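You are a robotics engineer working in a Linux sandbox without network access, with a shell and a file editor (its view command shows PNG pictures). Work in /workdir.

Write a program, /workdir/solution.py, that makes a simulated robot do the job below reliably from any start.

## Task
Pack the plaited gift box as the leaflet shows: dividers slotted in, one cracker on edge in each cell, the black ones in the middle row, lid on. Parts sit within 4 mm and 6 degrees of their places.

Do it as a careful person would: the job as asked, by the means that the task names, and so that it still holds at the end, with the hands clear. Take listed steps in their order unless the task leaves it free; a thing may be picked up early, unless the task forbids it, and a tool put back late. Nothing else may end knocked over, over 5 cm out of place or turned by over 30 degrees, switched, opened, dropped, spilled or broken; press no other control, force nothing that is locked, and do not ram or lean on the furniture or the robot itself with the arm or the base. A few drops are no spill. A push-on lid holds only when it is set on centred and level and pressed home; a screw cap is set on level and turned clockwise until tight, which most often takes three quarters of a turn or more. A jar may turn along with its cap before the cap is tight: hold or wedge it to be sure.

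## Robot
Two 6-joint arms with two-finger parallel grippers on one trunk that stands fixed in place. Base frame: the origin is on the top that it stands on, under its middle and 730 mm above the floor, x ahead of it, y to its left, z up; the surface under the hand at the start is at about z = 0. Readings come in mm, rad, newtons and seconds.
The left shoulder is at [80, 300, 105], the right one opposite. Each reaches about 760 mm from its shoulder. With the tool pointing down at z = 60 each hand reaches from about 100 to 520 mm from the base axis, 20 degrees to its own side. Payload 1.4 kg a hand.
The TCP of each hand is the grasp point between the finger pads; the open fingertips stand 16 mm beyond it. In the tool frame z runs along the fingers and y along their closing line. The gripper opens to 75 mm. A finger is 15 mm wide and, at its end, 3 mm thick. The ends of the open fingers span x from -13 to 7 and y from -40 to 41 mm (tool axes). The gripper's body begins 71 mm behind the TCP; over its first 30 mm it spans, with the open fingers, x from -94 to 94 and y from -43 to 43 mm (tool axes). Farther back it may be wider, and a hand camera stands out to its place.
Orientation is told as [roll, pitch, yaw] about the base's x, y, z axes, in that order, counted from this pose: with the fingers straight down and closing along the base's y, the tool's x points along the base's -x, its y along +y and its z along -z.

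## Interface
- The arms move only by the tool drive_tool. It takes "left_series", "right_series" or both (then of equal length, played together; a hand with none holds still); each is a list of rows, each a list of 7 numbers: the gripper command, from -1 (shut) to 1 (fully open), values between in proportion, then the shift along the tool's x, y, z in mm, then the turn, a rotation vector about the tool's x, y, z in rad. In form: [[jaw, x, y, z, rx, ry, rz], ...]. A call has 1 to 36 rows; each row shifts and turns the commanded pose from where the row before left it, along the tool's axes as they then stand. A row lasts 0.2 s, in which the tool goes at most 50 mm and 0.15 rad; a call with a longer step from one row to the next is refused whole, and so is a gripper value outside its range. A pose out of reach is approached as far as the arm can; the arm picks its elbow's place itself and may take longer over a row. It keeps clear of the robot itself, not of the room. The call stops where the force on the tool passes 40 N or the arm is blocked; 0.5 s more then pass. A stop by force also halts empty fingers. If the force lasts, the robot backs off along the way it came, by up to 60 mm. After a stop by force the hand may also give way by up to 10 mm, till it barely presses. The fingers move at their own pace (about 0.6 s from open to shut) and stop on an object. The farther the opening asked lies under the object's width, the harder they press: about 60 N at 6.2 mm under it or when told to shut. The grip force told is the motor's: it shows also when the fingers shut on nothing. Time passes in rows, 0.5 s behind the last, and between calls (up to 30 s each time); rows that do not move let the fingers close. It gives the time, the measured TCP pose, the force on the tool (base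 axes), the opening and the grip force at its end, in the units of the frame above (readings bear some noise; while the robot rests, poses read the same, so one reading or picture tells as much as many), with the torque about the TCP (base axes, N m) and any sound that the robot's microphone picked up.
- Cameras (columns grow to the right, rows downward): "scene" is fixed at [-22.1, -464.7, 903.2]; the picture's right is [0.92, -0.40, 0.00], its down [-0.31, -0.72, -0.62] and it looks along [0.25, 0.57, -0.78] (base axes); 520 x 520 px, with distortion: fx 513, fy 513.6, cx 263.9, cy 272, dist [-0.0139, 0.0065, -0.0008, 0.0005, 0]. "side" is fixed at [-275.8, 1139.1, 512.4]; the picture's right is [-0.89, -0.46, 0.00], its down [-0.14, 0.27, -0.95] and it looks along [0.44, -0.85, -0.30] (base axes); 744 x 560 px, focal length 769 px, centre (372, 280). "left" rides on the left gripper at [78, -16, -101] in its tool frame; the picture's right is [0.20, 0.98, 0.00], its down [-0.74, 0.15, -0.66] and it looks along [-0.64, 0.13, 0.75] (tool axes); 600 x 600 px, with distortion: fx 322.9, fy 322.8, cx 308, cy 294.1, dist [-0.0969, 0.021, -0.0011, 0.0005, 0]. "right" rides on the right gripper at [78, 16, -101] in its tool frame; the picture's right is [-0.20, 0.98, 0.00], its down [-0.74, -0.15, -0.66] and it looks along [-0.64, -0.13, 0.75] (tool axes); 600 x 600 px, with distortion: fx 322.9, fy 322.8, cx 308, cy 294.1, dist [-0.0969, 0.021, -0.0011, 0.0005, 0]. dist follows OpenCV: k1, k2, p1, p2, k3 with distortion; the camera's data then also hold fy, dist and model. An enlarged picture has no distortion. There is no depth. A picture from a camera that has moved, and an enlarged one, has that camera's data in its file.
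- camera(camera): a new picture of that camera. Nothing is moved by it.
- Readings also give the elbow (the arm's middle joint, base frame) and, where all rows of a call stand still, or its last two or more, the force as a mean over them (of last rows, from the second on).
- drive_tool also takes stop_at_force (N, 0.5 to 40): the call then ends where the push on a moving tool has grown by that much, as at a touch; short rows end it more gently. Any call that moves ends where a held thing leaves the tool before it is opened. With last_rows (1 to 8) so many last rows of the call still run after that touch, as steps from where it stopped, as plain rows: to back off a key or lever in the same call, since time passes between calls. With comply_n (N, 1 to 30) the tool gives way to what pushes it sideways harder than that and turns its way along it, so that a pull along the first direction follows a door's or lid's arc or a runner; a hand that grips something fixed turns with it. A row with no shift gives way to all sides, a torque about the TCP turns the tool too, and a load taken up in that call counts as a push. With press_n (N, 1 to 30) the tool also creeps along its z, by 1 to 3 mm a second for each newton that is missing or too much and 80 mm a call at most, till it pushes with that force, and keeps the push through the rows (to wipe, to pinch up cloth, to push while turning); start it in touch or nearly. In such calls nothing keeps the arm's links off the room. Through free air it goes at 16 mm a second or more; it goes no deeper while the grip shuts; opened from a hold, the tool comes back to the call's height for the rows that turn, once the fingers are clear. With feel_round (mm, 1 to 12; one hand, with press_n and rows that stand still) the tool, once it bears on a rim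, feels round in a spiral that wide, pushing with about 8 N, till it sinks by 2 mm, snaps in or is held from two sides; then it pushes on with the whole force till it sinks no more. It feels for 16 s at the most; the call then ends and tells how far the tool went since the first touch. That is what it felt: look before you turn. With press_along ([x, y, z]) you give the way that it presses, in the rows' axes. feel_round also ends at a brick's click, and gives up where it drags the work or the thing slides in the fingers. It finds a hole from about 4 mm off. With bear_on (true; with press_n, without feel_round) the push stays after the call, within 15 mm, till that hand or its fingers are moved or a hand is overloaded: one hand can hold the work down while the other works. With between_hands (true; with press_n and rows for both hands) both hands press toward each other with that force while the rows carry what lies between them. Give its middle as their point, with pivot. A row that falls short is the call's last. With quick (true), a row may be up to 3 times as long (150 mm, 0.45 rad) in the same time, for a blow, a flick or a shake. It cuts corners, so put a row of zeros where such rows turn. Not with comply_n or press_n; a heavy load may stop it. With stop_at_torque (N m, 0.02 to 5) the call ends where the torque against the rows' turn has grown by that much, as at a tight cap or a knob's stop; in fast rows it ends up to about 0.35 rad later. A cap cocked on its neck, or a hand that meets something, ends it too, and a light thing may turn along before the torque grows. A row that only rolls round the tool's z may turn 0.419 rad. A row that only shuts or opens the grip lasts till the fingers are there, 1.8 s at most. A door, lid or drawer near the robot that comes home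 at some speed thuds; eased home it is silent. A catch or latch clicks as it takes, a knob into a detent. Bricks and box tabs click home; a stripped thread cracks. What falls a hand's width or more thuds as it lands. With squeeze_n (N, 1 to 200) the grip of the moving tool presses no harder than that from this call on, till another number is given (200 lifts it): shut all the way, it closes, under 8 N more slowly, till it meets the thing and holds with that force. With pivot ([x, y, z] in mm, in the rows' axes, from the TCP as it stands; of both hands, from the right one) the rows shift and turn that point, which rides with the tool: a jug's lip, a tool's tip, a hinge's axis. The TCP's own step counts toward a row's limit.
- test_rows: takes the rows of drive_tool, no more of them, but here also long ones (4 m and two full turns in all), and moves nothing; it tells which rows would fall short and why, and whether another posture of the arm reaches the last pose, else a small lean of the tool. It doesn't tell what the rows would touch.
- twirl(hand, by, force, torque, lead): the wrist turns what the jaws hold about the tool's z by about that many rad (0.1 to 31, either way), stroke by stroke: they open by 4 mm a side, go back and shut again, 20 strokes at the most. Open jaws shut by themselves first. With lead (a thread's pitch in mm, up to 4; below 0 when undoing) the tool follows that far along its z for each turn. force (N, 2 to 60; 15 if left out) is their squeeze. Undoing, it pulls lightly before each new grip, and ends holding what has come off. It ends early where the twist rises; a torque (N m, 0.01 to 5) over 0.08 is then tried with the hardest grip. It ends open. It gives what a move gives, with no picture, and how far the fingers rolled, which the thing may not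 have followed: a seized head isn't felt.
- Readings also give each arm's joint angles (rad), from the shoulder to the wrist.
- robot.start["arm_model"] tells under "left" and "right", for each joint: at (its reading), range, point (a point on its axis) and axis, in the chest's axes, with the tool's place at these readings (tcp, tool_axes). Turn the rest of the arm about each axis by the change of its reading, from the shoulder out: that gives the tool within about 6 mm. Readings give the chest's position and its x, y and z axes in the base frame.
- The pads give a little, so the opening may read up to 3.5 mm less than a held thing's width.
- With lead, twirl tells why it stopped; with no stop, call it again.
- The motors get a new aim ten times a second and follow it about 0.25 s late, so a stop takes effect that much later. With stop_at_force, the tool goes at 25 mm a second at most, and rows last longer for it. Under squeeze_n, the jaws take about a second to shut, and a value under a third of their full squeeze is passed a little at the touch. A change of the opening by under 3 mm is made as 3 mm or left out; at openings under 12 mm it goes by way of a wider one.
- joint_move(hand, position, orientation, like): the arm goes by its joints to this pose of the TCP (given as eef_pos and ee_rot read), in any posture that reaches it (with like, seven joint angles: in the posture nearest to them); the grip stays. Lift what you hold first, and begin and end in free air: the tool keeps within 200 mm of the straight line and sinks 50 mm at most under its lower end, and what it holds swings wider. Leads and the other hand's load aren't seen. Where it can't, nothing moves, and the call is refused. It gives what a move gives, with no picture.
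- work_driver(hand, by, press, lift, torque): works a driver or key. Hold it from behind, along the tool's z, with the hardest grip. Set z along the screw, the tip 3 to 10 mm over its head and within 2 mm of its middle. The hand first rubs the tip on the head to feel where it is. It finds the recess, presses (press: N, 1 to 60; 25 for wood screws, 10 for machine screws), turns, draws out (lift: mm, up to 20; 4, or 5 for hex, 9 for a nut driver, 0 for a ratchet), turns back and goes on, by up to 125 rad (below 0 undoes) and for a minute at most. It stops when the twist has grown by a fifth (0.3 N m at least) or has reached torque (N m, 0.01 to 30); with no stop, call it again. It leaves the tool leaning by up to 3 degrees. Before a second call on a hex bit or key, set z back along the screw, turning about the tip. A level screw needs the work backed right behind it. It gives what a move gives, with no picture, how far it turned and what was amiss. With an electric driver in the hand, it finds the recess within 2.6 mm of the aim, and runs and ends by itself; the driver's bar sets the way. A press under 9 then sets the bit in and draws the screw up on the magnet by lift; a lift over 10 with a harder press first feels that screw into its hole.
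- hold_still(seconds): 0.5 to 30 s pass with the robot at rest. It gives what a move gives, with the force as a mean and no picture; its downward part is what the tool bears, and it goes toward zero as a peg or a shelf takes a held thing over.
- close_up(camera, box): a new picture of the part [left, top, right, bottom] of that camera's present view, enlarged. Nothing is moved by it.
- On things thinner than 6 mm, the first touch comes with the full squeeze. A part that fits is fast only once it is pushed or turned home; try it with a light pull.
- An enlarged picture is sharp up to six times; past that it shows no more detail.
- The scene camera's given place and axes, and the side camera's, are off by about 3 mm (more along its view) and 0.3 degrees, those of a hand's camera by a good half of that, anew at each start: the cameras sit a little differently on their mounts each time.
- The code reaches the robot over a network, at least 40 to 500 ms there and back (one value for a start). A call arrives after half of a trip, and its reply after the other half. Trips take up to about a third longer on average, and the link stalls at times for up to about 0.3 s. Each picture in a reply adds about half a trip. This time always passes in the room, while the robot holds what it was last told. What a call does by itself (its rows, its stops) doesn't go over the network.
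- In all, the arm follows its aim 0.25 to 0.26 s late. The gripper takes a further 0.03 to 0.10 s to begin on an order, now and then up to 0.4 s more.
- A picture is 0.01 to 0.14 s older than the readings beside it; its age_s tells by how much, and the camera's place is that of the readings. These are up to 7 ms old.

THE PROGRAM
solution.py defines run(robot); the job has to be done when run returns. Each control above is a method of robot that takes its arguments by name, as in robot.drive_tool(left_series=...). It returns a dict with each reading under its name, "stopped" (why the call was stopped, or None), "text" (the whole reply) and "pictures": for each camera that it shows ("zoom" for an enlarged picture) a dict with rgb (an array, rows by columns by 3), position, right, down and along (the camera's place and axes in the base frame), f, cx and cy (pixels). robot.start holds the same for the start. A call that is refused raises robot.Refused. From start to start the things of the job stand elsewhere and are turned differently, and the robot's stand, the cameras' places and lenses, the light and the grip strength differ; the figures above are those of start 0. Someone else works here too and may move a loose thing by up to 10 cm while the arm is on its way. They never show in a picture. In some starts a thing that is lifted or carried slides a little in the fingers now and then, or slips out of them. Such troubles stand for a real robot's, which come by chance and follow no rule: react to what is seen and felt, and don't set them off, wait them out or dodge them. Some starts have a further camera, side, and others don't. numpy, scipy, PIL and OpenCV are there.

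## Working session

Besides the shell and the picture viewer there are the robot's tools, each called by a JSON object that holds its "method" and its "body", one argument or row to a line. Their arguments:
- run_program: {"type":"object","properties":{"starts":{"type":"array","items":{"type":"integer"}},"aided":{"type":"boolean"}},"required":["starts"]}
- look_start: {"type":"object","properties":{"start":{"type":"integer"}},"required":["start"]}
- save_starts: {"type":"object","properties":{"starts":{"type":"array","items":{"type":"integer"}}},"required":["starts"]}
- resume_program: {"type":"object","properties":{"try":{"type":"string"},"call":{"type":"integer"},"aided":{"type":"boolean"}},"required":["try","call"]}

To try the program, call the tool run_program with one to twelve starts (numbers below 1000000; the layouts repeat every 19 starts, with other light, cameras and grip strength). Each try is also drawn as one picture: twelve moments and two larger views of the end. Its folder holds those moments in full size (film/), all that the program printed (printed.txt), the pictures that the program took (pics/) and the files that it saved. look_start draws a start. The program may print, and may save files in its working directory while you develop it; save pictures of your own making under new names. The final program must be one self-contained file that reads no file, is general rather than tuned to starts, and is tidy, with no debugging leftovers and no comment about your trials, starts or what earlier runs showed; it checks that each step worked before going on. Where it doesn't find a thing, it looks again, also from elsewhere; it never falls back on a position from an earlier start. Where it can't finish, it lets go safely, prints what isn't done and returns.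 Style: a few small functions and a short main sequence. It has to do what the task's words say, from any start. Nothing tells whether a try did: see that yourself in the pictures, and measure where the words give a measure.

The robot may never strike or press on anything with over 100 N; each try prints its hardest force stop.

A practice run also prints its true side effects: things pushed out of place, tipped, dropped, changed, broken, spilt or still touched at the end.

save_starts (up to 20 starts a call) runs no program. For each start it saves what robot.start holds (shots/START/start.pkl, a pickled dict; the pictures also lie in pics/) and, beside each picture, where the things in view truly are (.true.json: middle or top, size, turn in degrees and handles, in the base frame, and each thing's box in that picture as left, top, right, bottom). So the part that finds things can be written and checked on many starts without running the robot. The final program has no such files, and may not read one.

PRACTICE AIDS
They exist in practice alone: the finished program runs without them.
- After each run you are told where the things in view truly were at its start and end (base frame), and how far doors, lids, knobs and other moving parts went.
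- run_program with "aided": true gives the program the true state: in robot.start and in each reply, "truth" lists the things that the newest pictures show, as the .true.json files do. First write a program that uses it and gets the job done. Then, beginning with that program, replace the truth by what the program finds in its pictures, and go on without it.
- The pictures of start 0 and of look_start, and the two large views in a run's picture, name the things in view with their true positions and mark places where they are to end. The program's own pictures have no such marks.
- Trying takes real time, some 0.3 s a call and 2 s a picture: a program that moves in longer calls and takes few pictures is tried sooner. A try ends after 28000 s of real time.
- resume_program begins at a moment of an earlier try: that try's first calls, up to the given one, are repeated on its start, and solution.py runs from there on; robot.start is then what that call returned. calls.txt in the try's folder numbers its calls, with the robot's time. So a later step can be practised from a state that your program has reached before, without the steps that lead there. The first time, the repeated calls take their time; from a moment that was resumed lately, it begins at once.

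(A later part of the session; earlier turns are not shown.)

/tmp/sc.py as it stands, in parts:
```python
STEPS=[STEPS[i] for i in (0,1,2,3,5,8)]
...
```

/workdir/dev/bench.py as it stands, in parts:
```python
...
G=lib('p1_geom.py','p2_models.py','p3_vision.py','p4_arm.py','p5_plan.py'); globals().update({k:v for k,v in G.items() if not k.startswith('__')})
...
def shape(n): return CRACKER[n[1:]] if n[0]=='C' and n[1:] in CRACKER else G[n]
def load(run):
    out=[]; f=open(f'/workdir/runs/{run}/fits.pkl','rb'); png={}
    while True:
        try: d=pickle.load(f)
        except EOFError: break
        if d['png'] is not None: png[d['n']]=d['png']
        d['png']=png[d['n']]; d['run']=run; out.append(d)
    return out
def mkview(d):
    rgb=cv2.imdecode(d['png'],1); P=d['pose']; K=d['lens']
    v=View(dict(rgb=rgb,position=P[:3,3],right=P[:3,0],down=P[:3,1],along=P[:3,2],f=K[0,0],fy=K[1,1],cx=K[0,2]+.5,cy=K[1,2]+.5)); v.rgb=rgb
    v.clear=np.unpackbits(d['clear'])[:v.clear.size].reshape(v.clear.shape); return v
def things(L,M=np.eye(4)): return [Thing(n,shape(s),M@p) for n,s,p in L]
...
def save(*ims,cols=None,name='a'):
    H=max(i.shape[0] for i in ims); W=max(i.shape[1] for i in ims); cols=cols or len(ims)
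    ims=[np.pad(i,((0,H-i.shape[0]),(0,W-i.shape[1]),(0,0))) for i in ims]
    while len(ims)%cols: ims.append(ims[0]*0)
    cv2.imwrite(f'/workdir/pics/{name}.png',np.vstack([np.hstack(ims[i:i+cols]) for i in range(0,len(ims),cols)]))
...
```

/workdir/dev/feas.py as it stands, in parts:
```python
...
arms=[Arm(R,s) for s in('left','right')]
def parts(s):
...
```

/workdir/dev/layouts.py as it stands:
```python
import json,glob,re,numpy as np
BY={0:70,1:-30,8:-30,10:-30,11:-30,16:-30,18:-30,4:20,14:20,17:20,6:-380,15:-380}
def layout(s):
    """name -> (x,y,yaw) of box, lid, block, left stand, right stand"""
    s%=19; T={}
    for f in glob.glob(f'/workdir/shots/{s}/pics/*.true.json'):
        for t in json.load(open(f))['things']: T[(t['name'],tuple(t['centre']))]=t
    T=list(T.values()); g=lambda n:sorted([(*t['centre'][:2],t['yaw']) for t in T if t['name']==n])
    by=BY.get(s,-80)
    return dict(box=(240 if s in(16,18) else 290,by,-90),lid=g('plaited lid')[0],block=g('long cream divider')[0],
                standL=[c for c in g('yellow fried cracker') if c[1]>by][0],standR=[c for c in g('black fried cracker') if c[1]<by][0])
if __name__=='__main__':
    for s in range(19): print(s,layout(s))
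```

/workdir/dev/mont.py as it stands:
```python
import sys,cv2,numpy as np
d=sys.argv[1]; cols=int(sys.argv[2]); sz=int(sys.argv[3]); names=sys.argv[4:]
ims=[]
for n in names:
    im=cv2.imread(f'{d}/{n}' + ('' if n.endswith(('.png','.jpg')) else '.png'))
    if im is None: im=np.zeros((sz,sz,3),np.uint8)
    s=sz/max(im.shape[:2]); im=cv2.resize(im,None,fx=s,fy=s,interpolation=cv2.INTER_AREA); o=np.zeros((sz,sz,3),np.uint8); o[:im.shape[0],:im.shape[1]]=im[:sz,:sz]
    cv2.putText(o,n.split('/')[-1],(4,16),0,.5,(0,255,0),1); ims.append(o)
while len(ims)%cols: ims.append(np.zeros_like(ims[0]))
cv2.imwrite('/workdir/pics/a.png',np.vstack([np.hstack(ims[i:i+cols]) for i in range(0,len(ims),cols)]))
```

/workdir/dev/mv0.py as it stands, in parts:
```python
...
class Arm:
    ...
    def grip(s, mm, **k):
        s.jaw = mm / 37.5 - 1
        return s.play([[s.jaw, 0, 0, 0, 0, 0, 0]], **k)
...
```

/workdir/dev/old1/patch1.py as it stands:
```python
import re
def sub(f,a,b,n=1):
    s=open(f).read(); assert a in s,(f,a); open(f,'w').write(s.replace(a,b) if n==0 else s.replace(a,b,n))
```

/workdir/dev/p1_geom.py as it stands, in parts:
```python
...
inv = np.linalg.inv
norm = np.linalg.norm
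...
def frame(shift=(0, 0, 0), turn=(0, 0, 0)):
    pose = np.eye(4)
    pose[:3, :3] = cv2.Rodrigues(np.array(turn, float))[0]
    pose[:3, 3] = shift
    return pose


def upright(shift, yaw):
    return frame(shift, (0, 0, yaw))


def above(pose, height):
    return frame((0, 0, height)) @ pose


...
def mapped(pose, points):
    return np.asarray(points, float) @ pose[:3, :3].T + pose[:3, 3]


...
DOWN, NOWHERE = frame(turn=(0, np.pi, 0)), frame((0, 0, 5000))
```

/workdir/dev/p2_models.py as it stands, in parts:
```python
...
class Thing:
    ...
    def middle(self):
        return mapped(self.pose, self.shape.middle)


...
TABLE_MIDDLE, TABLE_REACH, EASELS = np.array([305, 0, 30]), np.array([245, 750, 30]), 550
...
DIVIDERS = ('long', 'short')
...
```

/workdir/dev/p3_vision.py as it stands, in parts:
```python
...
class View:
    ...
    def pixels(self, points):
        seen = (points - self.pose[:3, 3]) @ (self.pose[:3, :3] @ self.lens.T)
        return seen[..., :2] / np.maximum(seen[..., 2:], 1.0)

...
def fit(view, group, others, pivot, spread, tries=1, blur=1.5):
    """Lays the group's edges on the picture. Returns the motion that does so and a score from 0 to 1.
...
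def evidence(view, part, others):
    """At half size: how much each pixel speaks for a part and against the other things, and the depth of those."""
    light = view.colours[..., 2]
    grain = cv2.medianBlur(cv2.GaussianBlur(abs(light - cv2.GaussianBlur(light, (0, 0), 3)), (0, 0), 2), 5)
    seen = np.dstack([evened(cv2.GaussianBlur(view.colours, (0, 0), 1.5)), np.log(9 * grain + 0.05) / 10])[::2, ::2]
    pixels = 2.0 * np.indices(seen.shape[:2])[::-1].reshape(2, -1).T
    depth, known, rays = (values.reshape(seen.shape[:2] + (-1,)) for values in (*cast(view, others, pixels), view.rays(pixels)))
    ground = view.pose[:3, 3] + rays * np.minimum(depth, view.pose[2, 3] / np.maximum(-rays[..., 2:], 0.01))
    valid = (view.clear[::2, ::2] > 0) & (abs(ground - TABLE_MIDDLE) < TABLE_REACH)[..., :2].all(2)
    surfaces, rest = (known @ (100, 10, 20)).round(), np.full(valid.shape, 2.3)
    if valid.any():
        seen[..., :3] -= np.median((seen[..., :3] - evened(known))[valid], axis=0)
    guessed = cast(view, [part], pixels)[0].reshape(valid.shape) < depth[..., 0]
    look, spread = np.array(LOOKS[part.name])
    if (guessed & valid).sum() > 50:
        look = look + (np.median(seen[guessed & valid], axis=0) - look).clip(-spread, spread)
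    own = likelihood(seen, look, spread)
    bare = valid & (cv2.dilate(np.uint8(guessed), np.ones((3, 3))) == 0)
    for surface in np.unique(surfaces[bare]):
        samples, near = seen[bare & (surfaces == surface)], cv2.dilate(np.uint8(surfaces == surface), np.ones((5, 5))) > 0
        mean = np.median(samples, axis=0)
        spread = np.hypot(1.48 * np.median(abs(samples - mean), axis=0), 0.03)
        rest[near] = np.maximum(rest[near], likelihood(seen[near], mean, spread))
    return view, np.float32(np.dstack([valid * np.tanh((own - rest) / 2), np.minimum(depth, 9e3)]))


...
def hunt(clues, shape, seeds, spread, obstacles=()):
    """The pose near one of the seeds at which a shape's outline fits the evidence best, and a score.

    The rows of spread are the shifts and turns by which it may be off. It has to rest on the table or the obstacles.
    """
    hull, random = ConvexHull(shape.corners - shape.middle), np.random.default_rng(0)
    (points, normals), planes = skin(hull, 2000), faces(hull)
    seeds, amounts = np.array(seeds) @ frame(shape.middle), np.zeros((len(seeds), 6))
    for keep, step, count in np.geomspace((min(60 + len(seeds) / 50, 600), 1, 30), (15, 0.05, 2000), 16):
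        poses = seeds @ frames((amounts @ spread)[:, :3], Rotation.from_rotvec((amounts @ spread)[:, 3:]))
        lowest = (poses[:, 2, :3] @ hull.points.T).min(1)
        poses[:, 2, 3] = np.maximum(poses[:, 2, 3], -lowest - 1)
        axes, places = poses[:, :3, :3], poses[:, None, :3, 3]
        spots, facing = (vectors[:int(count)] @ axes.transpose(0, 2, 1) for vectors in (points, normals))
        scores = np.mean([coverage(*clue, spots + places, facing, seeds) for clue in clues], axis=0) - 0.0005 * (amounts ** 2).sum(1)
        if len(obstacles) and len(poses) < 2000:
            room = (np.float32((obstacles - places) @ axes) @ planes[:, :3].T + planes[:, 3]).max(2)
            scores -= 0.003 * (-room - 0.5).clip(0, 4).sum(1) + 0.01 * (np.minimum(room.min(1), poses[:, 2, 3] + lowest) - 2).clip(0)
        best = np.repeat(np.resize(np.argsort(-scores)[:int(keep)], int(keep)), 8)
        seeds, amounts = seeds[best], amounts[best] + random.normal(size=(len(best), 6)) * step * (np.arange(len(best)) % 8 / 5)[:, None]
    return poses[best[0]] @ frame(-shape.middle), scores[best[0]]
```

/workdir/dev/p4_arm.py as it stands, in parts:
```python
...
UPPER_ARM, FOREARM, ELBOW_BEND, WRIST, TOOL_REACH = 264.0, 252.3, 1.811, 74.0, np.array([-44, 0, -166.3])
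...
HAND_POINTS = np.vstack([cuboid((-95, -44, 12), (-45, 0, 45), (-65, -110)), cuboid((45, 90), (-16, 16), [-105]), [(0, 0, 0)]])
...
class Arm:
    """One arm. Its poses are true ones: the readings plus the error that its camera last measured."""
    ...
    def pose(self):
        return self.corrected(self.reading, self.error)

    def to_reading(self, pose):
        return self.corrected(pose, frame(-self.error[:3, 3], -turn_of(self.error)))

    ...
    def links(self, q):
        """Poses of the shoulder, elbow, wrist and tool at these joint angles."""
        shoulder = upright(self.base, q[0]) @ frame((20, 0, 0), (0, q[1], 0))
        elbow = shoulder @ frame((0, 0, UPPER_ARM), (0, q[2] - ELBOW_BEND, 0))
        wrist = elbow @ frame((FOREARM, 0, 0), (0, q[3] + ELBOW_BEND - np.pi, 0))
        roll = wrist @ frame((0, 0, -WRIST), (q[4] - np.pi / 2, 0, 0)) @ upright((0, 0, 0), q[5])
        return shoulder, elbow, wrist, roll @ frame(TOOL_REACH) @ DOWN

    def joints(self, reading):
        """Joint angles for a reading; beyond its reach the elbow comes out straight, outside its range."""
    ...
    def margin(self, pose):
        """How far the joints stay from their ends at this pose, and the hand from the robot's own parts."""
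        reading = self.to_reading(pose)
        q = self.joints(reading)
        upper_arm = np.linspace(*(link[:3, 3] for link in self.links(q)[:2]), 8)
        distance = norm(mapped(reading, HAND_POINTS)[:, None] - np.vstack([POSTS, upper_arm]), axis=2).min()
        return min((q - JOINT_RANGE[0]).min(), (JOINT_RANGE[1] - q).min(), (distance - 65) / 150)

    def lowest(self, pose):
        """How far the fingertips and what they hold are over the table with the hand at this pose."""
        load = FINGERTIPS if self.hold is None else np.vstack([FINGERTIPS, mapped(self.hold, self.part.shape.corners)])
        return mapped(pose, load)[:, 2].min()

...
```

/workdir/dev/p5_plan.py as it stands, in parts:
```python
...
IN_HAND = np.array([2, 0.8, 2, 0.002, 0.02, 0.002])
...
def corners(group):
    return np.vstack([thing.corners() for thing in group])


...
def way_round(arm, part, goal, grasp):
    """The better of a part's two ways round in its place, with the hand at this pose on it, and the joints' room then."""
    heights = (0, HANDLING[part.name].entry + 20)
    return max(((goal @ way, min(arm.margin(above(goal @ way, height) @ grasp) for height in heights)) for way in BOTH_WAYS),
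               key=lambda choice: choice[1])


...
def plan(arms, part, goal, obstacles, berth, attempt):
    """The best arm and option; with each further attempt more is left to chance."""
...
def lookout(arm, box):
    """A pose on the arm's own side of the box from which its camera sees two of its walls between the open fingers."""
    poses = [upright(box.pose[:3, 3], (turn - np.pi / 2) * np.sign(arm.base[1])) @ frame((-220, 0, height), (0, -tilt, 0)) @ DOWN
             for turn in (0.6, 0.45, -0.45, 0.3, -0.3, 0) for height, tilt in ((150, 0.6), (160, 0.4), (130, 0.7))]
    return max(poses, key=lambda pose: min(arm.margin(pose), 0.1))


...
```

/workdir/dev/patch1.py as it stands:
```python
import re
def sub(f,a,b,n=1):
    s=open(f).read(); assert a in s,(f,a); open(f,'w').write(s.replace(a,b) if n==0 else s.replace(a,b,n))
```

```bash
cd /workdir; awk '/^== long/{n++} n==2' runs/059_start148/log.txt | grep "^ERR\|AGAIN\|^      T\|TEXT\|^  [lr] " | head -64 | tail -42 | sed 's/  */ /g' | cut -c1-150; grep -h TEXT runs/059_*/log.txt | cut -c1-330 | sort | uniq -c | sort -rn | head -5
```

```text
 TEXT ['right hand out of reach, approached as far as the arm can: row 1 (row 1: the arm would meet the other arm; short by 3.0 mm and 0.0 rad)', "rig
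 r t195 n2 sum [0.4 0. 7.5] at [ 282.6 -356.6 118.4] F [0.5, -0.6, 0.5] op 2.0 56.8 
ERR 59 [ 0.9 -0.8 7.4 -0.5 0.2 0.2] true-est [-0.9 0.1 0.1] y0 t1
 TEXT ['right hand out of reach, approached as far as the arm can: row 1 (row 1: the arm would meet the other arm; short by 4.0 mm and 0.0 rad)', "rig
 r t196 n3 sum [ 1.4 -0.4 11.3] at [ 282.3 -356.7 118.4] F [-0.4, -0.3, 0.2] op 2.0 57.0 
ERR 55 [ 0.9 -0.7 11.4 -0.5 0.2 0.2] true-est [-0.9 0. 0.1] y0 t1
 TEXT ['right hand out of reach, approached as far as the arm can: row 1 (row 1: the arm would meet the other arm; short by 4.0 mm and 0.0 rad)', "rig
 r t197 n4 sum [ 2.1 -0.3 15.2] at [ 282.3 -356.7 118.3] F [0.2, -0.2, 0.1] op 2.0 56.7 
ERR 51 [ 0.9 -0.7 15.3 -0.5 0.2 0.2] true-est [-1. 0. 0.2] y0 t1
 TEXT ['right hand out of reach, approached as far as the arm can: row 1 (row 1: the arm would meet the other arm; short by 5.0 mm and 0.0 rad)', "rig
 r t199 n4 sum [ 2.9 -0.3 19.1] at [ 282.3 -356.6 118.4] F [1.0, -1.1, 0.2] op 2.0 56.8 
ERR 47 [ 1. -0.7 19.3 -0.5 0.2 0.2] true-est [-1. 0. 0.2] y0 t1
AGAIN
 r t200 n3 sum [ -2.6 0. -12.4] at [ 281.8 -356.7 127.7] F [-0.7, -0.4, -0.5] op 2.0 57.2 
 r t203 n1 sum [-2.3 -0.1 -0.9] at [ 282.6 -359.4 131.1] F [-0.2, 0.7, 0.8] op 2.0 57.3 
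ERR 77 [-0.9 -1.6 2.6 -0. 0.2 0.3] true-est [-1.1 0.1 -1.1] y0 t1
 r t204 n2 sum [ 2.7 -1.5 9.2] at [ 280.6 -357.6 122.7] F [0.6, -0.1, -0.4] op 2.0 57.3 
ERR 70 [ 0.3 1.5 1.1 0.8 -0.1 0.1] true-est [-1.3 0.3 -0.6] y0 t1
 r t206 n2 sum [1.2 1.1 7. ] at [ 281.6 -358.6 117. ] F [0.6, -0.5, 0.2] op 2.0 57.2 
ERR 64 [-0.4 0.7 1. 0.3 -0.1 -0.1] true-est [-0.5 -0.1 -0.5] y0 t1
 r t208 n2 sum [1.7 0.5 5.8] at [ 281.2 -358.5 116.7] F [0.6, 0.2, -0.9] op 2.0 57.1 
ERR 59 [-0.5 0.8 5.9 0.2 -0.1 -0.1] true-est [-0.5 -0.2 -0.4] y0 t1
 TEXT ['right hand out of reach, approached as far as the arm can: row 1 (row 1: the arm would meet the other arm; short by 5.0 mm and 0.0 rad)', "rig
 r t209 n2 sum [2.5 0.7 9.7] at [ 281.1 -358.4 116.7] F [-0.1, -0.9, 0.1] op 2.0 57.3 
ERR 55 [-0.4 0.8 9.9 0.3 -0.1 -0.1] true-est [-0.5 -0.2 -0.4] y0 t1
 TEXT ['right hand out of reach, approached as far as the arm can: row 1 (row 1: the arm would meet the other arm; short by 5.0 mm and 0.0 rad)', "rig
 r t210 n3 sum [ 3.3 0.7 13.6] at [ 281. -358.4 116.6] F [0.9, -0.9, 0.7] op 2.0 57.4 
ERR 51 [-0.5 0.9 13.9 0.2 -0. -0.1] true-est [-0.5 -0.3 -0.4] y0 t1
 TEXT ['right hand out of reach, approached as far as the arm can: row 1 (row 1: the arm would meet the other arm; short by 5.0 mm and 0.0 rad)', "rig
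 r t212 n4 sum [ 4.1 0.9 17.4] at [ 280.9 -358.5 116.5] F [0.6, 0.3, 0.6] op 2.0 57.1 
ERR 47 [-0.5 0.8 17.9 0.3 -0.1 -0.1] true-est [-0.5 -0.2 -0.4] y0 t1
AGAIN
 r t213 n3 sum [ -2.8 -0.1 -13.8] at [ 281.3 -357.4 129.6] F [-1.8, 0.5, -1.1] op 2.0 57.6 
 r t216 n1 sum [1.9 0.3 0.2] at [ 281.7 -357.4 130.9] F [-0.3, -1.5, -0.1] op 2.0 56.3 
ERR 77 [-2.1 -0.1 2.3 -0.2 0. -0.3] true-est [-0.9 0.6 -0.8] y0 t0
 r t217 n2 sum [ 3.9 -0.1 8.7] at [ 280.7 -355.1 121.8] F [1.0, 0.2, 0.6] op 2.0 56.8 
ERR 70 [ 0.7 1. -0. 0.1 -0.1 -0.2] true-est [-0.7 -0.4 -0.5] y0 t0
 r t219 n2 sum [0.5 0.9 6. ] at [ 281.3 -355.2 118.5] F [-0.4, 0.3, -0.3] op 2.0 56.8 
ERR 64 [ 0.8 0.6 2.6 -0.1 -0.1 0.2] true-est [-0.8 -0.1 -0.1] y0 t0
 TEXT ['right hand out of reach, approached as far as the arm can: row 1 (row 1: the arm would meet the other arm; short by 4.0 mm and 0.0 rad)', "rig
 r t220 n2 sum [0.7 0.7 7.6] at [ 281. -355. 118.6] F [0.0, -0.4, 0.0] op 2.0 57.0 
ERR 59 [ 0.8 0.6 7.5 -0.1 -0.1 0.2] true-est [-0.7 -0.2 0. ] y0 t0
     94    TEXT ['right hand out of reach, approached as far as the arm can: row 1 (row 1: the arm would meet the other arm; short by 5.0 mm and 0.0 rad)', "right joints allow a turn about the tool's z of: [0.698, 0.0]"]
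     67    TEXT ['right hand out of reach, approached as far as the arm can: row 1 (row 1: the arm would meet the other arm; short by 4.0 mm and 0.0 rad)', "right joints allow a turn about the tool's z of: [0.698, 0.0]"]
     66    TEXT ['right hand out of reach, approached as far as the arm can: row 1 (row 1: the arm would meet the other arm; short by 5.0 mm and 0.0 rad)', "right joints allow a turn about the tool's z of: [0.524, 0.0]"]
     45    TEXT ['right hand out of reach, approached as far as the arm can: row 1 (row 1: the arm would meet the other arm; short by 4.0 mm and 0.0 rad)', "right joints allow a turn about the tool's z of: [0.524, 0.0]"]
     37    TEXT ['right hand out of reach, approached as far as the arm can: row 1 (row 1: the arm would meet the other arm; short by 4.0 mm and 0.0 rad)', "right joints allow a turn about the tool's z of: [0.873, -1.396]"]
```

```bash
cd /workdir; for s in 146 147 150 151; do echo "--- $s"; grep -v "fing \|fit \|^OPEN" runs/059_start$s/log.txt | grep -m1 -B9 "box(-*[0-9]*,-*[0-9]*,\(3[6-9]\|4[0-9]\))" | sed 's/  */ /g; s/sum \[0. 0. 0.\]//' | cut -c1-165; done
```

```text
--- 146
 r t994 n1  at [ 251.7 -127.6 71.4] F [0.3, 0.2, 0.3] op 34.0 0.0 
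 r t994 n1  at [ 251.9 -127.9 71.7] F [0.7, -0.2, -0.8] op 30.9 0.0 
 r t996 n1  at [ 250.8 -128. 71.5] F [-0.7, 0.5, 0.5] op 28.1 0.6 
 r t997 n1  at [ 250.2 -127.9 71.4] F [-0.3, -0.8, 0.2] op 26.5 8.5 
SLACK 25.2 0.0
 r t1001 n5 sum [ -5.8 -2.1 -34.5] at [ 253.1 -124.4 104.4] F [0.3, -0.6, -0.2] op 25.2 0.0 
TROUBLE pink slip@253,-124,104
 r t1007 n29 sum [ 34.6 36.8 -122.4] at [ 180.1 -167. 212.9] F [0.2, 1.0, 1.0] op 25.2 0.0 
 r t1008 n1  at [ 178.7 -167.1 212. ] F [0.2, -0.9, 0.1] op 75.0 0.0 
 T long(18,-1,39)y-90 t5 long(-17,-1,39)y-89 t5 short(1,-1,39)y-179 t5 box(0,-2,39)y-89 t5
--- 147
--- 150
 r t2810 n37 sum [ -4.8 -115.4 1.7] at [ 82.7 -579.9 177.6] F [-1.1, -0.2, 2.0] op 74.5 0.2 
 r t2812 n1  at [ 82. -580. 177.4] F [0.2, 0.2, -0.2] op 74.5 0.1 
 r t2822 n41 sum [ 2.7 194.8 1.3] at [ 242.9 -536.1 175. ] F [-0.9, -0.3, -1.5] op 74.5 0.1 
 r t2823 n1  at [ 242.8 -536.1 175. ] F [-1.3, 0.0, -0.6] op 74.5 0.1 
FOUND pink h[627, 628, 629] in pink at [ 64.9 -549. 33.5] z-row [ 0. 0. 100.] | pi0.07 pi0.00 pi0.07
 r t2840 n55 sum [ -63.3 -534.5 224.7] at [-401.3 -746.7 190.8] F [1.5, 2.3, -1.3] op 74.5 0.0 
FOUND pink h[630] in pink at [-11.9 -78.4 42.2] z-row [-73. -68. 11.] true-est [-23.1 2.4 14.6] y1 t90 | pi0.60 pi0.39 pi0.48 st-0.69 st-0.61 st-0.71 st-0.63 st-0.64
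 r t2864 n76 sum [ 198.7 1330.9 -305.9] at [234.4 -64.7 159.4] F [-0.1, -0.2, -0.5] op 74.5 0.2 
 r t2865 n1  at [234.3 -64.6 159.4] F [0.4, -0.3, -0.3] op 74.5 0.0 
 T box(0,-58,43)y-90 t8
--- 151
ERR 50 [ 0.2 0.4 -1.2 0.2 0. -0. ] true-est [-12.5 8. 15.2] y-24 t75
 l t1448 n1 sum [0.8 0.1 2.7] at [358.7 107.2 125.6] F [1.1, -0.3, 0.0] op 24.4 3.4 
ERR 46 [ 0.2 -0.6 -0.2 0.4 -0.1 -0.1] true-est [-12.4 9.1 15.2] y-24 t75
 l t1449 n1 sum [ 1.3 -1.1 3.5] at [359.3 108.3 121.6] F [1.8, -0.2, 1.0] op 24.4 2.5 
ERR 42 [ 0.3 -0.1 0.1 -0.3 -0.1 -0. ] true-est [-12.6 8.3 15. ] y-25 t75
 l t1450 n1 sum [ 1.2 -0.1 3.9] at [359. 109.5 119.8] F [-1.0, 0.8, 0.4] op 24.4 3.5 
 T long(82,93,45)y-125 t2
ERR 38 [ 0.5 -0.1 2.8 -0.7 -0. -0. ] true-est [-12.8 8.2 15.3] y-25 t76
 l t1452 n2 sum [ 2. -0. 6.6] at [359.2 108.3 119.7] F [0.7, 0.2, 3.6] op 24.4 3.8 
 T short(67,103,45)y-32 t1 box(67,102,45)y-125 t2
```

```bash
cd /workdir; for s in 147 150 151; do echo "--- $s"; grep -v "fing \|fit \|^OPEN" runs/059_start$s/log.txt | grep -m1 -B16 "TROUBLE .* the box is not\|yellow off \[-9" | grep -v "^ERR" | sed 's/  */ /g; s/sum \[0. 0. 0.\]//' | cut -c1-150 | tail -12; done; python3 dev/mont.py runs 3 450 059_start146/end.png 059_start150/end.png 059_start151/end.png 059_start146/v099.jpg 059_start147/v097.jpg 059_start150/v186.jpg
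```

```text
--- 147
 l t713 n1  at [295.7 57.9 74.6] F [0.2, -0.1, 1.4] op 23.4 1.9 
 l t714 n1  at [295.7 57.9 74.5] F [-0.7, -0.3, 0.4] op 43.4 0.0 
 l t715 n1  at [295.7 57.9 74.5] F [-0.6, 0.0, 0.0] op 31.4 0.1 
 l t716 n1  at [295.6 57.9 74.5] F [-0.9, -0.2, 0.2] op 28.3 0.1 
 l t717 n1  at [295.6 57.9 74.5] F [-0.1, -0.2, 0.5] op 25.3 0.0 
 l t718 n1  at [295.6 57.9 74.5] F [-0.1, -0.2, 0.8] op 23.0 4.9 
 l t720 n5 sum [ -9.4 3.1 -33.6] at [295.6 58.1 104.9] F [-0.3, -0.2, -0.3] op 23.0 4.6 
 l t721 n3 sum [-11.4 2.7 -52.5] at [294.6 60.8 162.6] F [-1.0, 0.8, -0.2] op 23.0 5.0 
 T box(1,0,32)y-90 t0
 r t727 n52 sum [ 257.7 1137.4 -399. ] at [ 25.2 -674.3 245.7] F [0.3, 0.2, 0.3] op 75.0 0.1 stopped in row 23 (left hand): the held thing left the to
 r t728 n1  at [ 25.3 -674.1 245.9] F [-0.4, 0.3, 0.5] op 75.0 0.0 
TROUBLE black the box is not where it was
--- 150
 r t2768 n1  at [253.3 -40.1 71.4] F [0.2, -1.0, -0.1] op 34.7 0.0 
 r t2769 n1  at [253.1 -40.4 71.3] F [-1.6, -1.1, -0.3] op 31.8 0.6 
 r t2770 n1  at [251.7 -39.8 71.4] F [-0.8, 0.0, -0.2] op 28.8 0.0 
 r t2772 n1  at [251.4 -40. 71.4] F [-0.5, 0.0, 0.2] op 26.7 5.2 
 r t2773 n1  at [251.7 -40.2 71.3] F [-0.9, -0.8, -0.2] op 42.8 0.1 
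 r t2774 n1  at [252.1 -39.6 71.4] F [-0.7, -0.6, -0.1] op 33.7 0.0 
 r t2776 n1  at [253.1 -38.8 71.9] F [-0.9, -0.1, -0.4] op 30.9 0.7 
 r t2777 n1  at [251.4 -38.7 71.7] F [-1.2, -0.1, 0.1] op 28.0 0.3 
 r t2778 n1  at [251.4 -38.8 71.5] F [0.1, 1.6, 0.1] op 26.5 8.4 
 r t2780 n5 sum [-10.5 0.5 -33.4] at [253.8 -37.9 100.8] F [-0.1, 1.3, -1.4] op 26.5 8.1 
 r t2782 n3 sum [-20.7 -0.6 -50.5] at [253.1 -35.5 159.5] F [-1.5, -1.9, -2.7] op 26.5 7.9 
TROUBLE pink the box is not where it was
--- 151
 T short(1,0,32)y0 t0 black(4,41,44)y-91 t90 yellow(36,44,44)y-90 t90 box(1,1,32)y-90 t0
 l t757 n1  at [275.4 40.5 62.9] F [-0.9, 1.4, 1.6] op 23.9 0.0 
 l t759 n6 sum [-22.9 1.3 -19.3] at [272.9 43.9 80.1] F [-0.3, 0.0, -1.3] op 23.9 0.1 
 r t771 n53 sum [ -199.8 -1088.6 308.4] at [-409.4 -731.3 189.5] F [0.1, 0.4, 0.3] op 74.9 0.1 
 l t777 n27 sum [-50.2 -51.7 -74.7] at [293.1 50.5 173.5] F [1.2, -0.9, 0.9] op 23.9 0.1 
 l t783 n1  at [293.4 51.4 172.7] F [-0.8, -0.1, -1.4] op 24.2 0.0 
 l t792 n26 sum [65.1 79.4 21.7] at [223.5 88.3 138.4] F [1.4, 0.0, -1.2] op 25.0 0.0 
 l t794 n1  at [223.9 88.8 138.7] F [-0.4, 0.3, -1.5] op 25.0 0.0 
 l t800 n12 sum [19.1 85. 5.3] at [314.1 80.4 150.7] F [1.0, -0.9, -1.5] op 25.0 0.0 
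 l t801 n1  at [313. 80.3 150.7] F [0.1, -0.4, -0.8] op 25.2 0.0 
FOUND yellow h[240, 242, 244] in yellow at [83. 49.1 52. ] z-row [-78. -49. -40.] | ye0.20 ye0.10 ye-0.44 bo-0.16
TROUBLE yellow off [-9.1 47.9 9. ] yellow
```

View /workdir/pics/a.png

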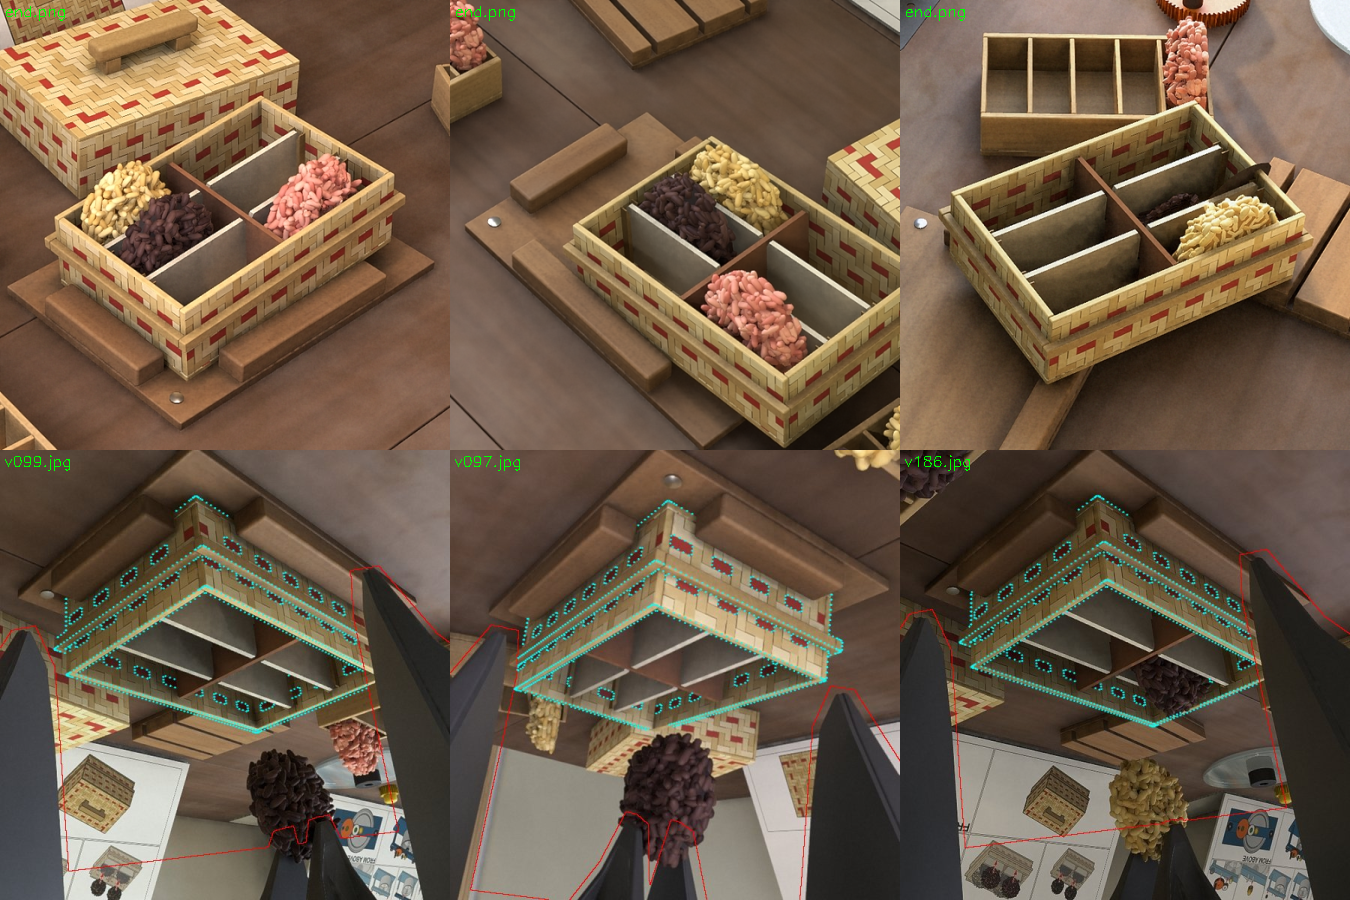

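```bash
cd /workdir/dev
cat bench.py | head -40; cat t_put.py | head -40
```

```text
import pickle,sys,time,os
def lib(*files):
    g={'note':lambda *a,**k:None}
    exec(''.join(open('/workdir/dev/'+f).read() for f in files),g); return g
G=lib('p1_geom.py','p2_models.py','p3_vision.py','p4_arm.py','p5_plan.py'); globals().update({k:v for k,v in G.items() if not k.startswith('__')})
np.set_printoptions(precision=2,suppress=True,linewidth=180)
def shape(n): return CRACKER[n[1:]] if n[0]=='C' and n[1:] in CRACKER else G[n]
def load(run):
    out=[]; f=open(f'/workdir/runs/{run}/fits.pkl','rb'); png={}
    while True:
        try: d=pickle.load(f)
        except EOFError: break
        if d['png'] is not None: png[d['n']]=d['png']
        d['png']=png[d['n']]; d['run']=run; out.append(d)
    return out
def mkview(d):
    rgb=cv2.imdecode(d['png'],1); P=d['pose']; K=d['lens']
    v=View(dict(rgb=rgb,position=P[:3,3],right=P[:3,0],down=P[:3,1],along=P[:3,2],f=K[0,0],fy=K[1,1],cx=K[0,2]+.5,cy=K[1,2]+.5)); v.rgb=rgb
    v.clear=np.unpackbits(d['clear'])[:v.clear.size].reshape(v.clear.shape); return v
def things(L,M=np.eye(4)): return [Thing(n,shape(s),M@p) for n,s,p in L]
def draw(v,group,others=(),im=None,col=(255,255,0)):
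    im=v.rgb[:,:,::-1].copy() if im is None else im
    for u in visible_edges(v,group,others)[1]: cv2.circle(im,(int(u[0]*16),int(u[1]*16)),12,col,-1,cv2.LINE_AA,4)
    return im
def save(*ims,cols=None,name='a'):
    H=max(i.shape[0] for i in ims); W=max(i.shape[1] for i in ims); cols=cols or len(ims)
    ims=[np.pad(i,((0,H-i.shape[0]),(0,W-i.shape[1]),(0,0))) for i in ims]
    while len(ims)%cols: ims.append(ims[0]*0)
    cv2.imwrite(f'/workdir/pics/{name}.png',np.vstack([np.hstack(ims[i:i+cols]) for i in range(0,len(ims),cols)]))
def perr(a,b):
    D=inv(b)@a; return np.r_[D[:3,3],np.degrees(turn_of(D))]
from drops import *
NV=3; FREE=0; SP=[2.5,1.5,.3,.05,0,.04]
for a in sys.argv[1:]: exec(a,G); exec(a)
D=drops('052*'); R=[]; AB=[]; ims=[]
for d in D:
    if d['name'] not in CRACKER or d['kind']!='put': continue
    T=min(d['truth'],key=lambda t:norm(t['centre']-d['goal'][:3,3])); B=[t for t in d['all'] if t['name']=='plaited gift box'][0]
    tr=(np.array(T['centre'])-(np.array(B['centre'])-d['box'][:3,3])*(1,1,0)); sh=d['P'].shape
    C=[G['evidence'](mkview(v),Thing(d['name'],sh,d['goal']),d['O']) for v in d['views'][:NV]]
    P,sc=G['hunt'](C,sh,[d['goal']],np.diag(SP)); e=perr(P,d['goal']); t=mapped(inv(d['goal']),tr)
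    P2,sc2=(P,sc) if not FREE else G['hunt'](C,sh,scatter(d['goal'][:3,3],25,5000),np.diag([10,10,10,.33,.33,.33]),(lambda c:c[norm(c-tr,axis=1)<55])(np.vstack([mapped(o.pose,o.shape.cloud) for o in d['O']])))
    cell=[c for c in (d['box']@p for n,p in STEPS[3:9]) if all(norm((c-o)[:3,3])>5 for o in [d['goal']]+[o.pose for o in d['O']])][:1]
    if cell and FREE: AB.append(G['hunt']([G['evidence'](mkview(v),Thing(d['name'],sh,cell[0]),d['O']+[Thing(d['name'],sh,P)]) for v in d['views'][:NV]],sh,cell,np.diag(SP))[1])
    R.append((d['name'],e[0]-t[0],e[1]-t[1],np.degrees(abs(P[2,1])),sc,sc2,t[0],e[0],mapped(inv(d['box']),tr)[0]))
    if len(R)%3==0:
      for v,c in C:
        im=v.rgb[:,:,::-1].copy(); c=cv2.resize(c[...,0],im.shape[1::-1]); im[c>0]=im[c>0]//2+np.uint8((120,60,0)); cv2.polylines(im,[cv2.convexHull(v.pixels(mapped(P,sh.corners)).astype(np.int32))],True,(0,255,0),1)
        x,y=v.pixels(tr).clip(130,470).astype(int); ims.append(cv2.resize(im[y-130:y+130,x-130:x+130],(200,200)))
#print([(v['pose'][:3,3]-tr).round() for v in d['views']])
for n in CRACKER:
    r=np.array([x[1:] for x in R if x[0]==n]); print(n[0],'m %.1f'%(r[:,0]*np.sign(r[:,7])).mean(),'rms %.1f max %.1f dy %.1f t %.0f sc %.2f'%(norm(r[:,0])/len(r)**.5,abs(r[:,0]).max(),r[:,1].std(),r[:,2].max(),r[:,3].min()),end=' | ')
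r=np.array([x[1:] for x in R]); print(np.polyfit(r[:,5],r[:,6],1),r[:,0].std().round(2),'absent',np.sort(AB)[-3:]); save(*ims,cols=6)
```

```bash
cd /workdir/dev; cat > /tmp/p.py <<'E'
from patch1 import sub
sub('p3_vision.py','''    valid = (view.clear[::2, ::2] > 0) & (abs(ground - TABLE_MIDDLE) < TABLE_REACH)[..., :2].all(2)
''','''    clear = view.clear[::2, ::2] > 0
    valid = clear & (abs(ground - TABLE_MIDDLE) < TABLE_REACH)[..., :2].all(2)
''')
sub('p3_vision.py','''    if (guessed & valid).sum() > 50:
        look = look + (np.median(seen[guessed & valid], axis=0) - look).clip(-spread, spread)
''','''    if (guessed & clear).sum() > 50:
        look = look + (np.median(seen[guessed & clear], axis=0) - look).clip(-spread, spread)
''')
sub('p3_vision.py','''    return view, np.float32(''','''    valid |= clear & (cv2.dilate(np.uint8(guessed), np.ones((61, 61))) > 0)
    return view, np.float32(''')
sub('p3_vision.py','''            room = (np.float32((obstacles - places) @ axes) @ planes[:, :3].T + planes[:, 3]).max(2)
''','''            room = np.array([(planes[:, :3] @ local.T + planes[:, 3:]).max(0) for local in np.float32((obstacles - places) @ axes)])
''')
E
PYTHONPATH=. python3 /tmp/p.py; cat > t_gauge.py <<'E'
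from bench import *
import glob
OFF=6; MATCH=1; AS=G['ASTRAY']
for a in sys.argv[1:]: exec(a,G); exec(a)
R={}; ims=[]; rng=np.random.default_rng(0)
for f in sorted(glob.glob('/workdir/runs/059*/gauges.pkl')):
    h=open(f,'rb'); cnt={}
    while True:
        try: d=pickle.load(h)
        except EOFError: break
        n=d['name']; P=things([d['part']])[0]; B=[k for k in d['seen'] if k[0]=='plaited gift box'][-1]
        if abs(B[1][2]-32)>1 or cnt.get(n,0)>=3 or not d['truth']: continue
        off=(np.array(B[1])-d['box'][:3,3])*(1,1,0); T=min(d['truth'],key=lambda t:norm(t['centre']-off-P.middle())); tr=T['centre']-off
        if norm(tr-P.middle())>15: continue
        cnt[n]=cnt.get(n,0)+1
        e=(tr-P.middle())@P.pose[:3,:3]; P.pose=P.pose@frame(e*(1,0,1)+rng.normal(size=3)*(OFF,0,OFF*.6),(0,rng.normal()*OFF/150,0))
        v=mkview(d['view']); O=things(d['others']); c=G['evidence'](v,P,O)
        P.pose,sc=G['hunt']([c],P.shape,[P.pose],np.diag(AS)); e1=(tr-P.middle())@P.pose[:3,:3]
        if n in DIVIDERS and MATCH:
            M,s=fit(v,[P],O,P.pose@frame(P.shape.middle),IN_HAND); P.pose=M@P.pose
        e2=(tr-P.middle())@P.pose[:3,:3]; R.setdefault(n,[]).append(np.r_[e1,e2,np.degrees(P.pose[2,0]) if n in DIVIDERS else 0])
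        if cnt[n]==1:
            im=v.rgb[:,:,::-1].copy(); c=cv2.resize(c[1][...,0],im.shape[1::-1]); im[c>0]=im[c>0]//2+np.uint8((120,60,0)); cv2.polylines(im,[cv2.convexHull(v.pixels(P.corners()).astype(np.int32))],True,(0,255,0),1)
            x,y=v.pixels(tr).clip(130,470).astype(int); ims.append(cv2.resize(im[y-130:y+130,x-130:x+130],(200,200)))
for n,r in R.items(): r=np.array(r); print(n,len(r),'rms',(r**2).mean(0)**.5,'max',abs(r).max(0)[[0,2,3,5]])
save(*ims[:24],cols=6)
E
time PYTHONPATH=.:$PYTHONPATH python3 t_gauge.py
```

```text
long 14 rms [17.3   0.47  3.59 17.43  0.63  3.94  5.12] max [35.19  9.25 35.52 10.16]
short 8 rms [0.41 0.34 0.59 0.51 0.58 0.51 1.06] max [0.66 0.91 0.81 0.92]
black 17 rms [3.34 1.36 2.74 3.34 1.36 2.74 0.  ] max [8.08 4.41 8.08 4.41]
yellow 13 rms [4.12 0.68 2.49 4.12 0.68 2.49 0.  ] max [6.69 3.76 6.69 3.76]
pink 8 rms [7.11 2.   2.82 7.11 2.   2.82 0.  ] max [12.85  5.58 12.85  5.58]
real	0m20.145s
user	0m35.007s
sys	0m1.530s
```

View /workdir/pics/a.png

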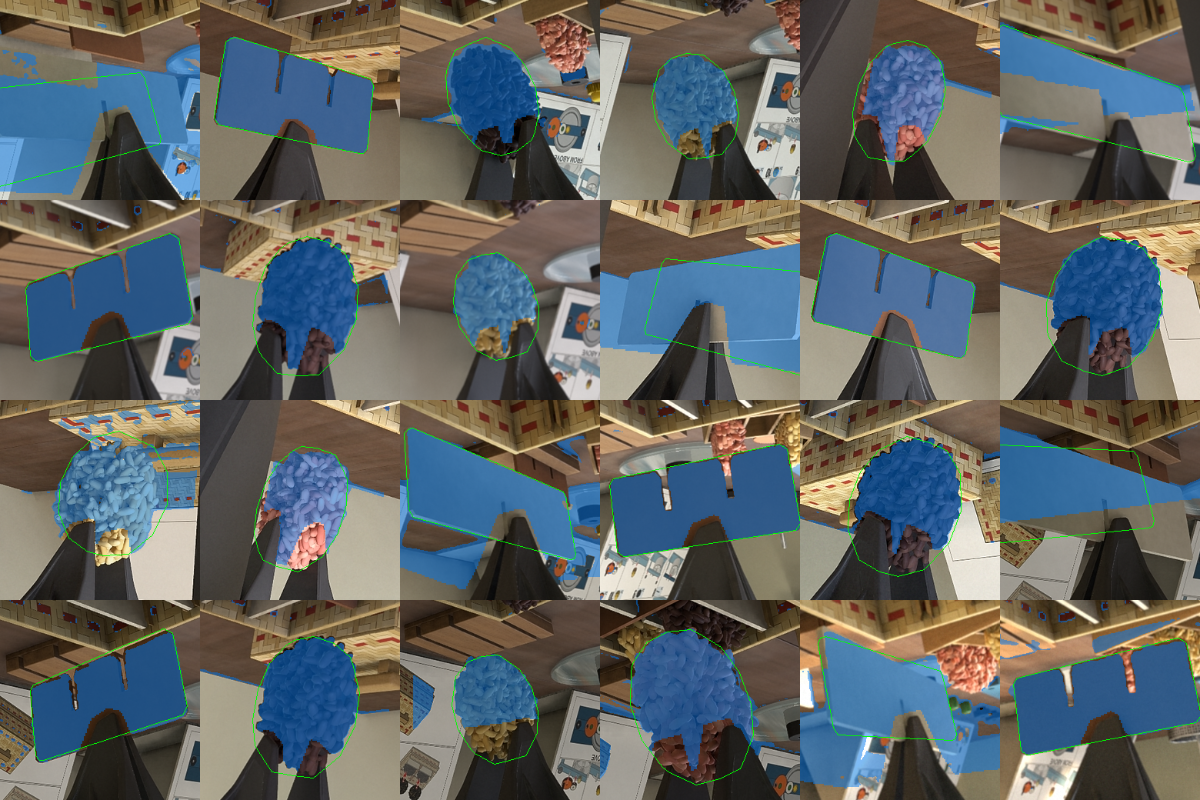

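```bash
cd /workdir/dev; cat > /tmp/p.py <<'E'
from patch1 import sub
sub('p3_vision.py','''    clear = view.clear[::2, ::2] > 0
    valid = clear & (abs(ground - TABLE_MIDDLE) < TABLE_REACH)[..., :2].all(2)
''','''    valid = (view.clear[::2, ::2] > 0) & (abs(ground - TABLE_MIDDLE) < TABLE_REACH)[..., :2].all(2)
''')
sub('p3_vision.py','''    if (guessed & clear).sum() > 50:
        look = look + (np.median(seen[guessed & clear], axis=0) - look).clip(-spread, spread)
''','''    if (guessed & valid).sum() > 50:
        look = look + (np.median(seen[guessed & valid], axis=0) - look).clip(-spread, spread)
''')
sub('p3_vision.py','''    valid |= clear & (cv2.dilate(np.uint8(guessed), np.ones((61, 61))) > 0)
''','')
sub('p4_arm.py','''    def lowest(self, pose):''','''    def skeleton(self, pose):
        """Points along the arm and round the hand at this pose."""
        reading = self.to_reading(pose)
        spots = [link[:3, 3] for link in self.links(self.joints(reading))[:3]] + [mapped(reading, TOOL_REACH)]
        return np.vstack([*np.linspace(spots[:-1], spots[1:], 8), mapped(reading, HAND_POINTS)])

    def lowest(self, pose):''')
E
PYTHONPATH=. python3 /tmp/p.py; cat feas.py | head -30; cat > /tmp/t.py <<'E'
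from bench import *
from scipy.spatial.distance import cdist
st=pickle.load(open('/workdir/shots/0/start.pkl','rb'))
class R: start=st
A=[Arm(R,'left'),Arm(R,'right')]
D=load('059_start148'); box=[t for t in things(D[20]['group']) if t.name=='box'] or [t for t in things(D[20]['others']) if t.name=='box']; box=box[0]
L=lookout(A[0],box); print(L[:3,3])
for d in D:
    if d['n'] in (20,26,42,44,46,47,48,49,75) and d['group'][0][0]=='box':
        P=d['pose']@inv(A[1].mount); M=cdist(A[0].skeleton(L),A[1].skeleton(P)); i,j=np.unravel_index(M.argmin(),M.shape); print(d['n'],P[:3,3],M.min().round(),i,j,A[1].joints(P))
E
PYTHONPATH=.:$PYTHONPATH python3 /tmp/t.py
```

```text
from bench import *
import json,glob
from layouts import layout
class R: start=pickle.load(open('/workdir/shots/0/start.pkl','rb'))
arms=[Arm(R,s) for s in('left','right')]
def parts(s):
    T={}
    for f in glob.glob(f'/workdir/shots/{s}/pics/*.true.json'):
        for t in json.load(open(f))['things']: T[(t['name'],tuple(t['centre']))]=t
    out=[]
    for t in T.values():
        n=t['name'].split()[0] if 'plaited' not in t['name'] else t['name'].split()[-1]; x,y,_=t['centre']; yaw=np.radians(t['yaw'])
        if n in CRACKER: out.append(Thing(n,CRACKER[n],upright((x,y,38.5),yaw+np.pi/2)))
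        if n in('long','short'): out.append(Thing(n,G[n.upper()],upright((x,y,5),yaw)))
        if n=='lid': out.append(Thing(n,LID,upright((x,y,0),yaw)))
    b=layout(s)['box']; return Thing('box',BOX,upright((*b[:2],0),-np.pi/2)),out
if __name__=='__main__':
  for s in eval(sys.argv[1]):
    box,T=parts(s); o=[]; t0=time.time()
    for name,place in STEPS:
        g=box.pose@place; c=[t for t in T if t.name==name]
        if not c: o.append('   ?    '); continue
        part=min(c,key=lambda t:norm(t.pose[:2,3]-g[:2,3])); T.remove(part)
        try: arm,op=plan(arms,part,g,T+[box],4,0)
        except Trouble: o.append('  XXX   '); continue
        grip=op.grip.pose; room=min(op.room,*(arm.margin(part.pose@op.spin@backed(op.grip,d)) for d in(0,33)))
        o.append('%s%s%3d/%2d%s'%(name[0],arm.side[0].upper(),room*100,round(np.arcsin((inv(grip))[2,0])*100),('' if op.packs else '!')+('' if op.spin[0,0]>.99 else 's')+('' if op.grip.opening-op.grip.width>15 else 'n')))
    print('%2d'%s,*o,'%.0fs'%(time.time()-t0))
[ 177.13 -188.26  150.  ]
20 [ 319.72 -357.8    98.31] 104.0 24 12 [-0.26 -0.02  1.94  1.18  1.38 -1.31]
26 [ 319.51 -358.75   63.31] 102.0 24 12 [-0.26  0.    2.05  1.04  1.37 -1.31]
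42 [ 282.87 -358.05  131.22] 72.0 28 44 [-0.3  -0.16  1.93  1.32  1.38 -1.27]
44 [ 284.29 -356.32  117.99] 80.0 28 44 [-0.28 -0.17  1.98  1.26  1.37 -1.28]
46 [ 284.84 -356.29  117.95] 80.0 28 44 [-0.28 -0.17  1.99  1.26  1.37 -1.28]
47 [ 284.72 -356.26  117.82] 80.0 28 44 [-0.28 -0.17  1.99  1.26  1.37 -1.28]
48 [ 284.81 -356.23  117.89] 80.0 28 44 [-0.28 -0.17  1.99  1.26  1.37 -1.28]
49 [ 284.56 -356.23  127.3 ] 74.0 28 44 [-0.28 -0.17  1.95  1.3   1.37 -1.28]
75 [ 284.54 -359.24  116.57] 83.0 28 44 [-0.3  -0.16  1.98  1.26  1.38 -1.26]
```

```bash
cd /workdir/dev; cat > /tmp/t.py <<'E'
from feas import *
from scipy.spatial.distance import cdist
arms[0].partner,arms[1].partner=arms[::-1]
for s in range(19):
    box,T=parts(s); lid=[t for t in T if t.name=='lid']
    if not lid: print(s,'?'); continue
    g=box.pose@STEPS[-1][1]; arm,op=plan(arms,lid[0],g,[box],4,0); g=way_round(arm,lid[0],g,op.grip.pose)[0]; eye=arm.partner
    O=np.vstack([arm.skeleton(p@op.grip.pose) for p in (g,above(g,60))]); out=[]
    for turn in (0.6,0.45,-0.45,-0.6,0.3,-0.3):
        c=[upright(box.pose[:3,3],(turn-np.pi/2)*np.sign(eye.base[1]))@frame((-220,0,h),(0,-t,0))@DOWN for h,t in ((150,.6),(160,.4),(130,.7))]
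        p=max(c,key=lambda p:min(eye.margin(p),.1)); out.append('%3d/%3d'%(eye.margin(p)*100,cdist(eye.skeleton(p),O).min()))
    print('%2d'%s,box.pose[:2,3],arm.side[0],*out)
E
PYTHONPATH=.:$PYTHONPATH python3 /tmp/t.py; cd ..; grep -l "^== lid" runs/0[45]*/log.txt | sed 's/.*start//; s/.log.txt//' | awk '{printf "%d ",$1%19}'
```

```text
 0 [290.  70.] r  11/ 98  10/113 -15/ 80 -25/ 78   9/117  -8/ 84
 1 [290. -30.] r  18/ 78  13/100  -6/ 80 -20/ 78  36/104   9/117
 2 [290. -80.] r  25/ 90  26/ 91   2/102 -21/102  40/ 95  14/ 95
 3 [290. -80.] r  25/ 90  26/ 91   2/102 -21/102  40/ 95  14/ 95
 4 [290.  20.] r   6/ 70  16/ 91 -10/ 70 -22/ 70  24/ 95  -1/ 75
 5 [290. -80.] r  25/ 90  26/ 91   2/102 -21/102  40/ 95  14/ 95
 6 [ 290. -380.] r  44/ 72  56/ 65  -5/ 65  -5/ 83  64/ 63  -5/ 63
 7 [290. -80.] r  25/ 90  26/ 91   2/102 -21/102  40/ 95  14/ 95
 8 [290. -30.] r  18/ 70  13/ 91  -6/ 70 -20/ 70  36/ 95   9/106
 9 [290. -80.] r  25/ 90  26/ 91   2/102 -21/102  40/ 95  14/ 95
10 [290. -30.] r  18/ 70  13/ 91  -6/ 70 -20/ 70  36/ 95   9/106
11 [290. -30.] r  18/ 78  13/100  -6/ 80 -20/ 78  36/104   9/117
12 [290. -80.] r  25/ 90  26/ 91   2/102 -21/102  40/ 95  14/ 95
13 [290. -80.] r  25/ 90  26/ 91   2/102 -21/102  40/ 95  14/ 95
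14 [290.  20.] r   6/ 70  16/ 91 -10/ 70 -22/ 70  24/ 95  -1/ 75
15 [ 290. -380.] r  44/ 75  56/ 69  -5/ 69  -5/ 87  64/ 67  -5/ 67
16 [240. -30.] r  10/ 70   9/ 70   2/102  -8/ 70  12/ 95  14/106
17 [290.  20.] r   6/ 70  16/ 91 -10/ 70 -22/ 70  24/ 95  -1/ 75
18 [240. -30.] r  10/ 70   9/ 70   2/102  -8/ 70  12/ 95  14/106
16 1 3 6 9 2 4 5 7 16 12 3 5 6 7 
```

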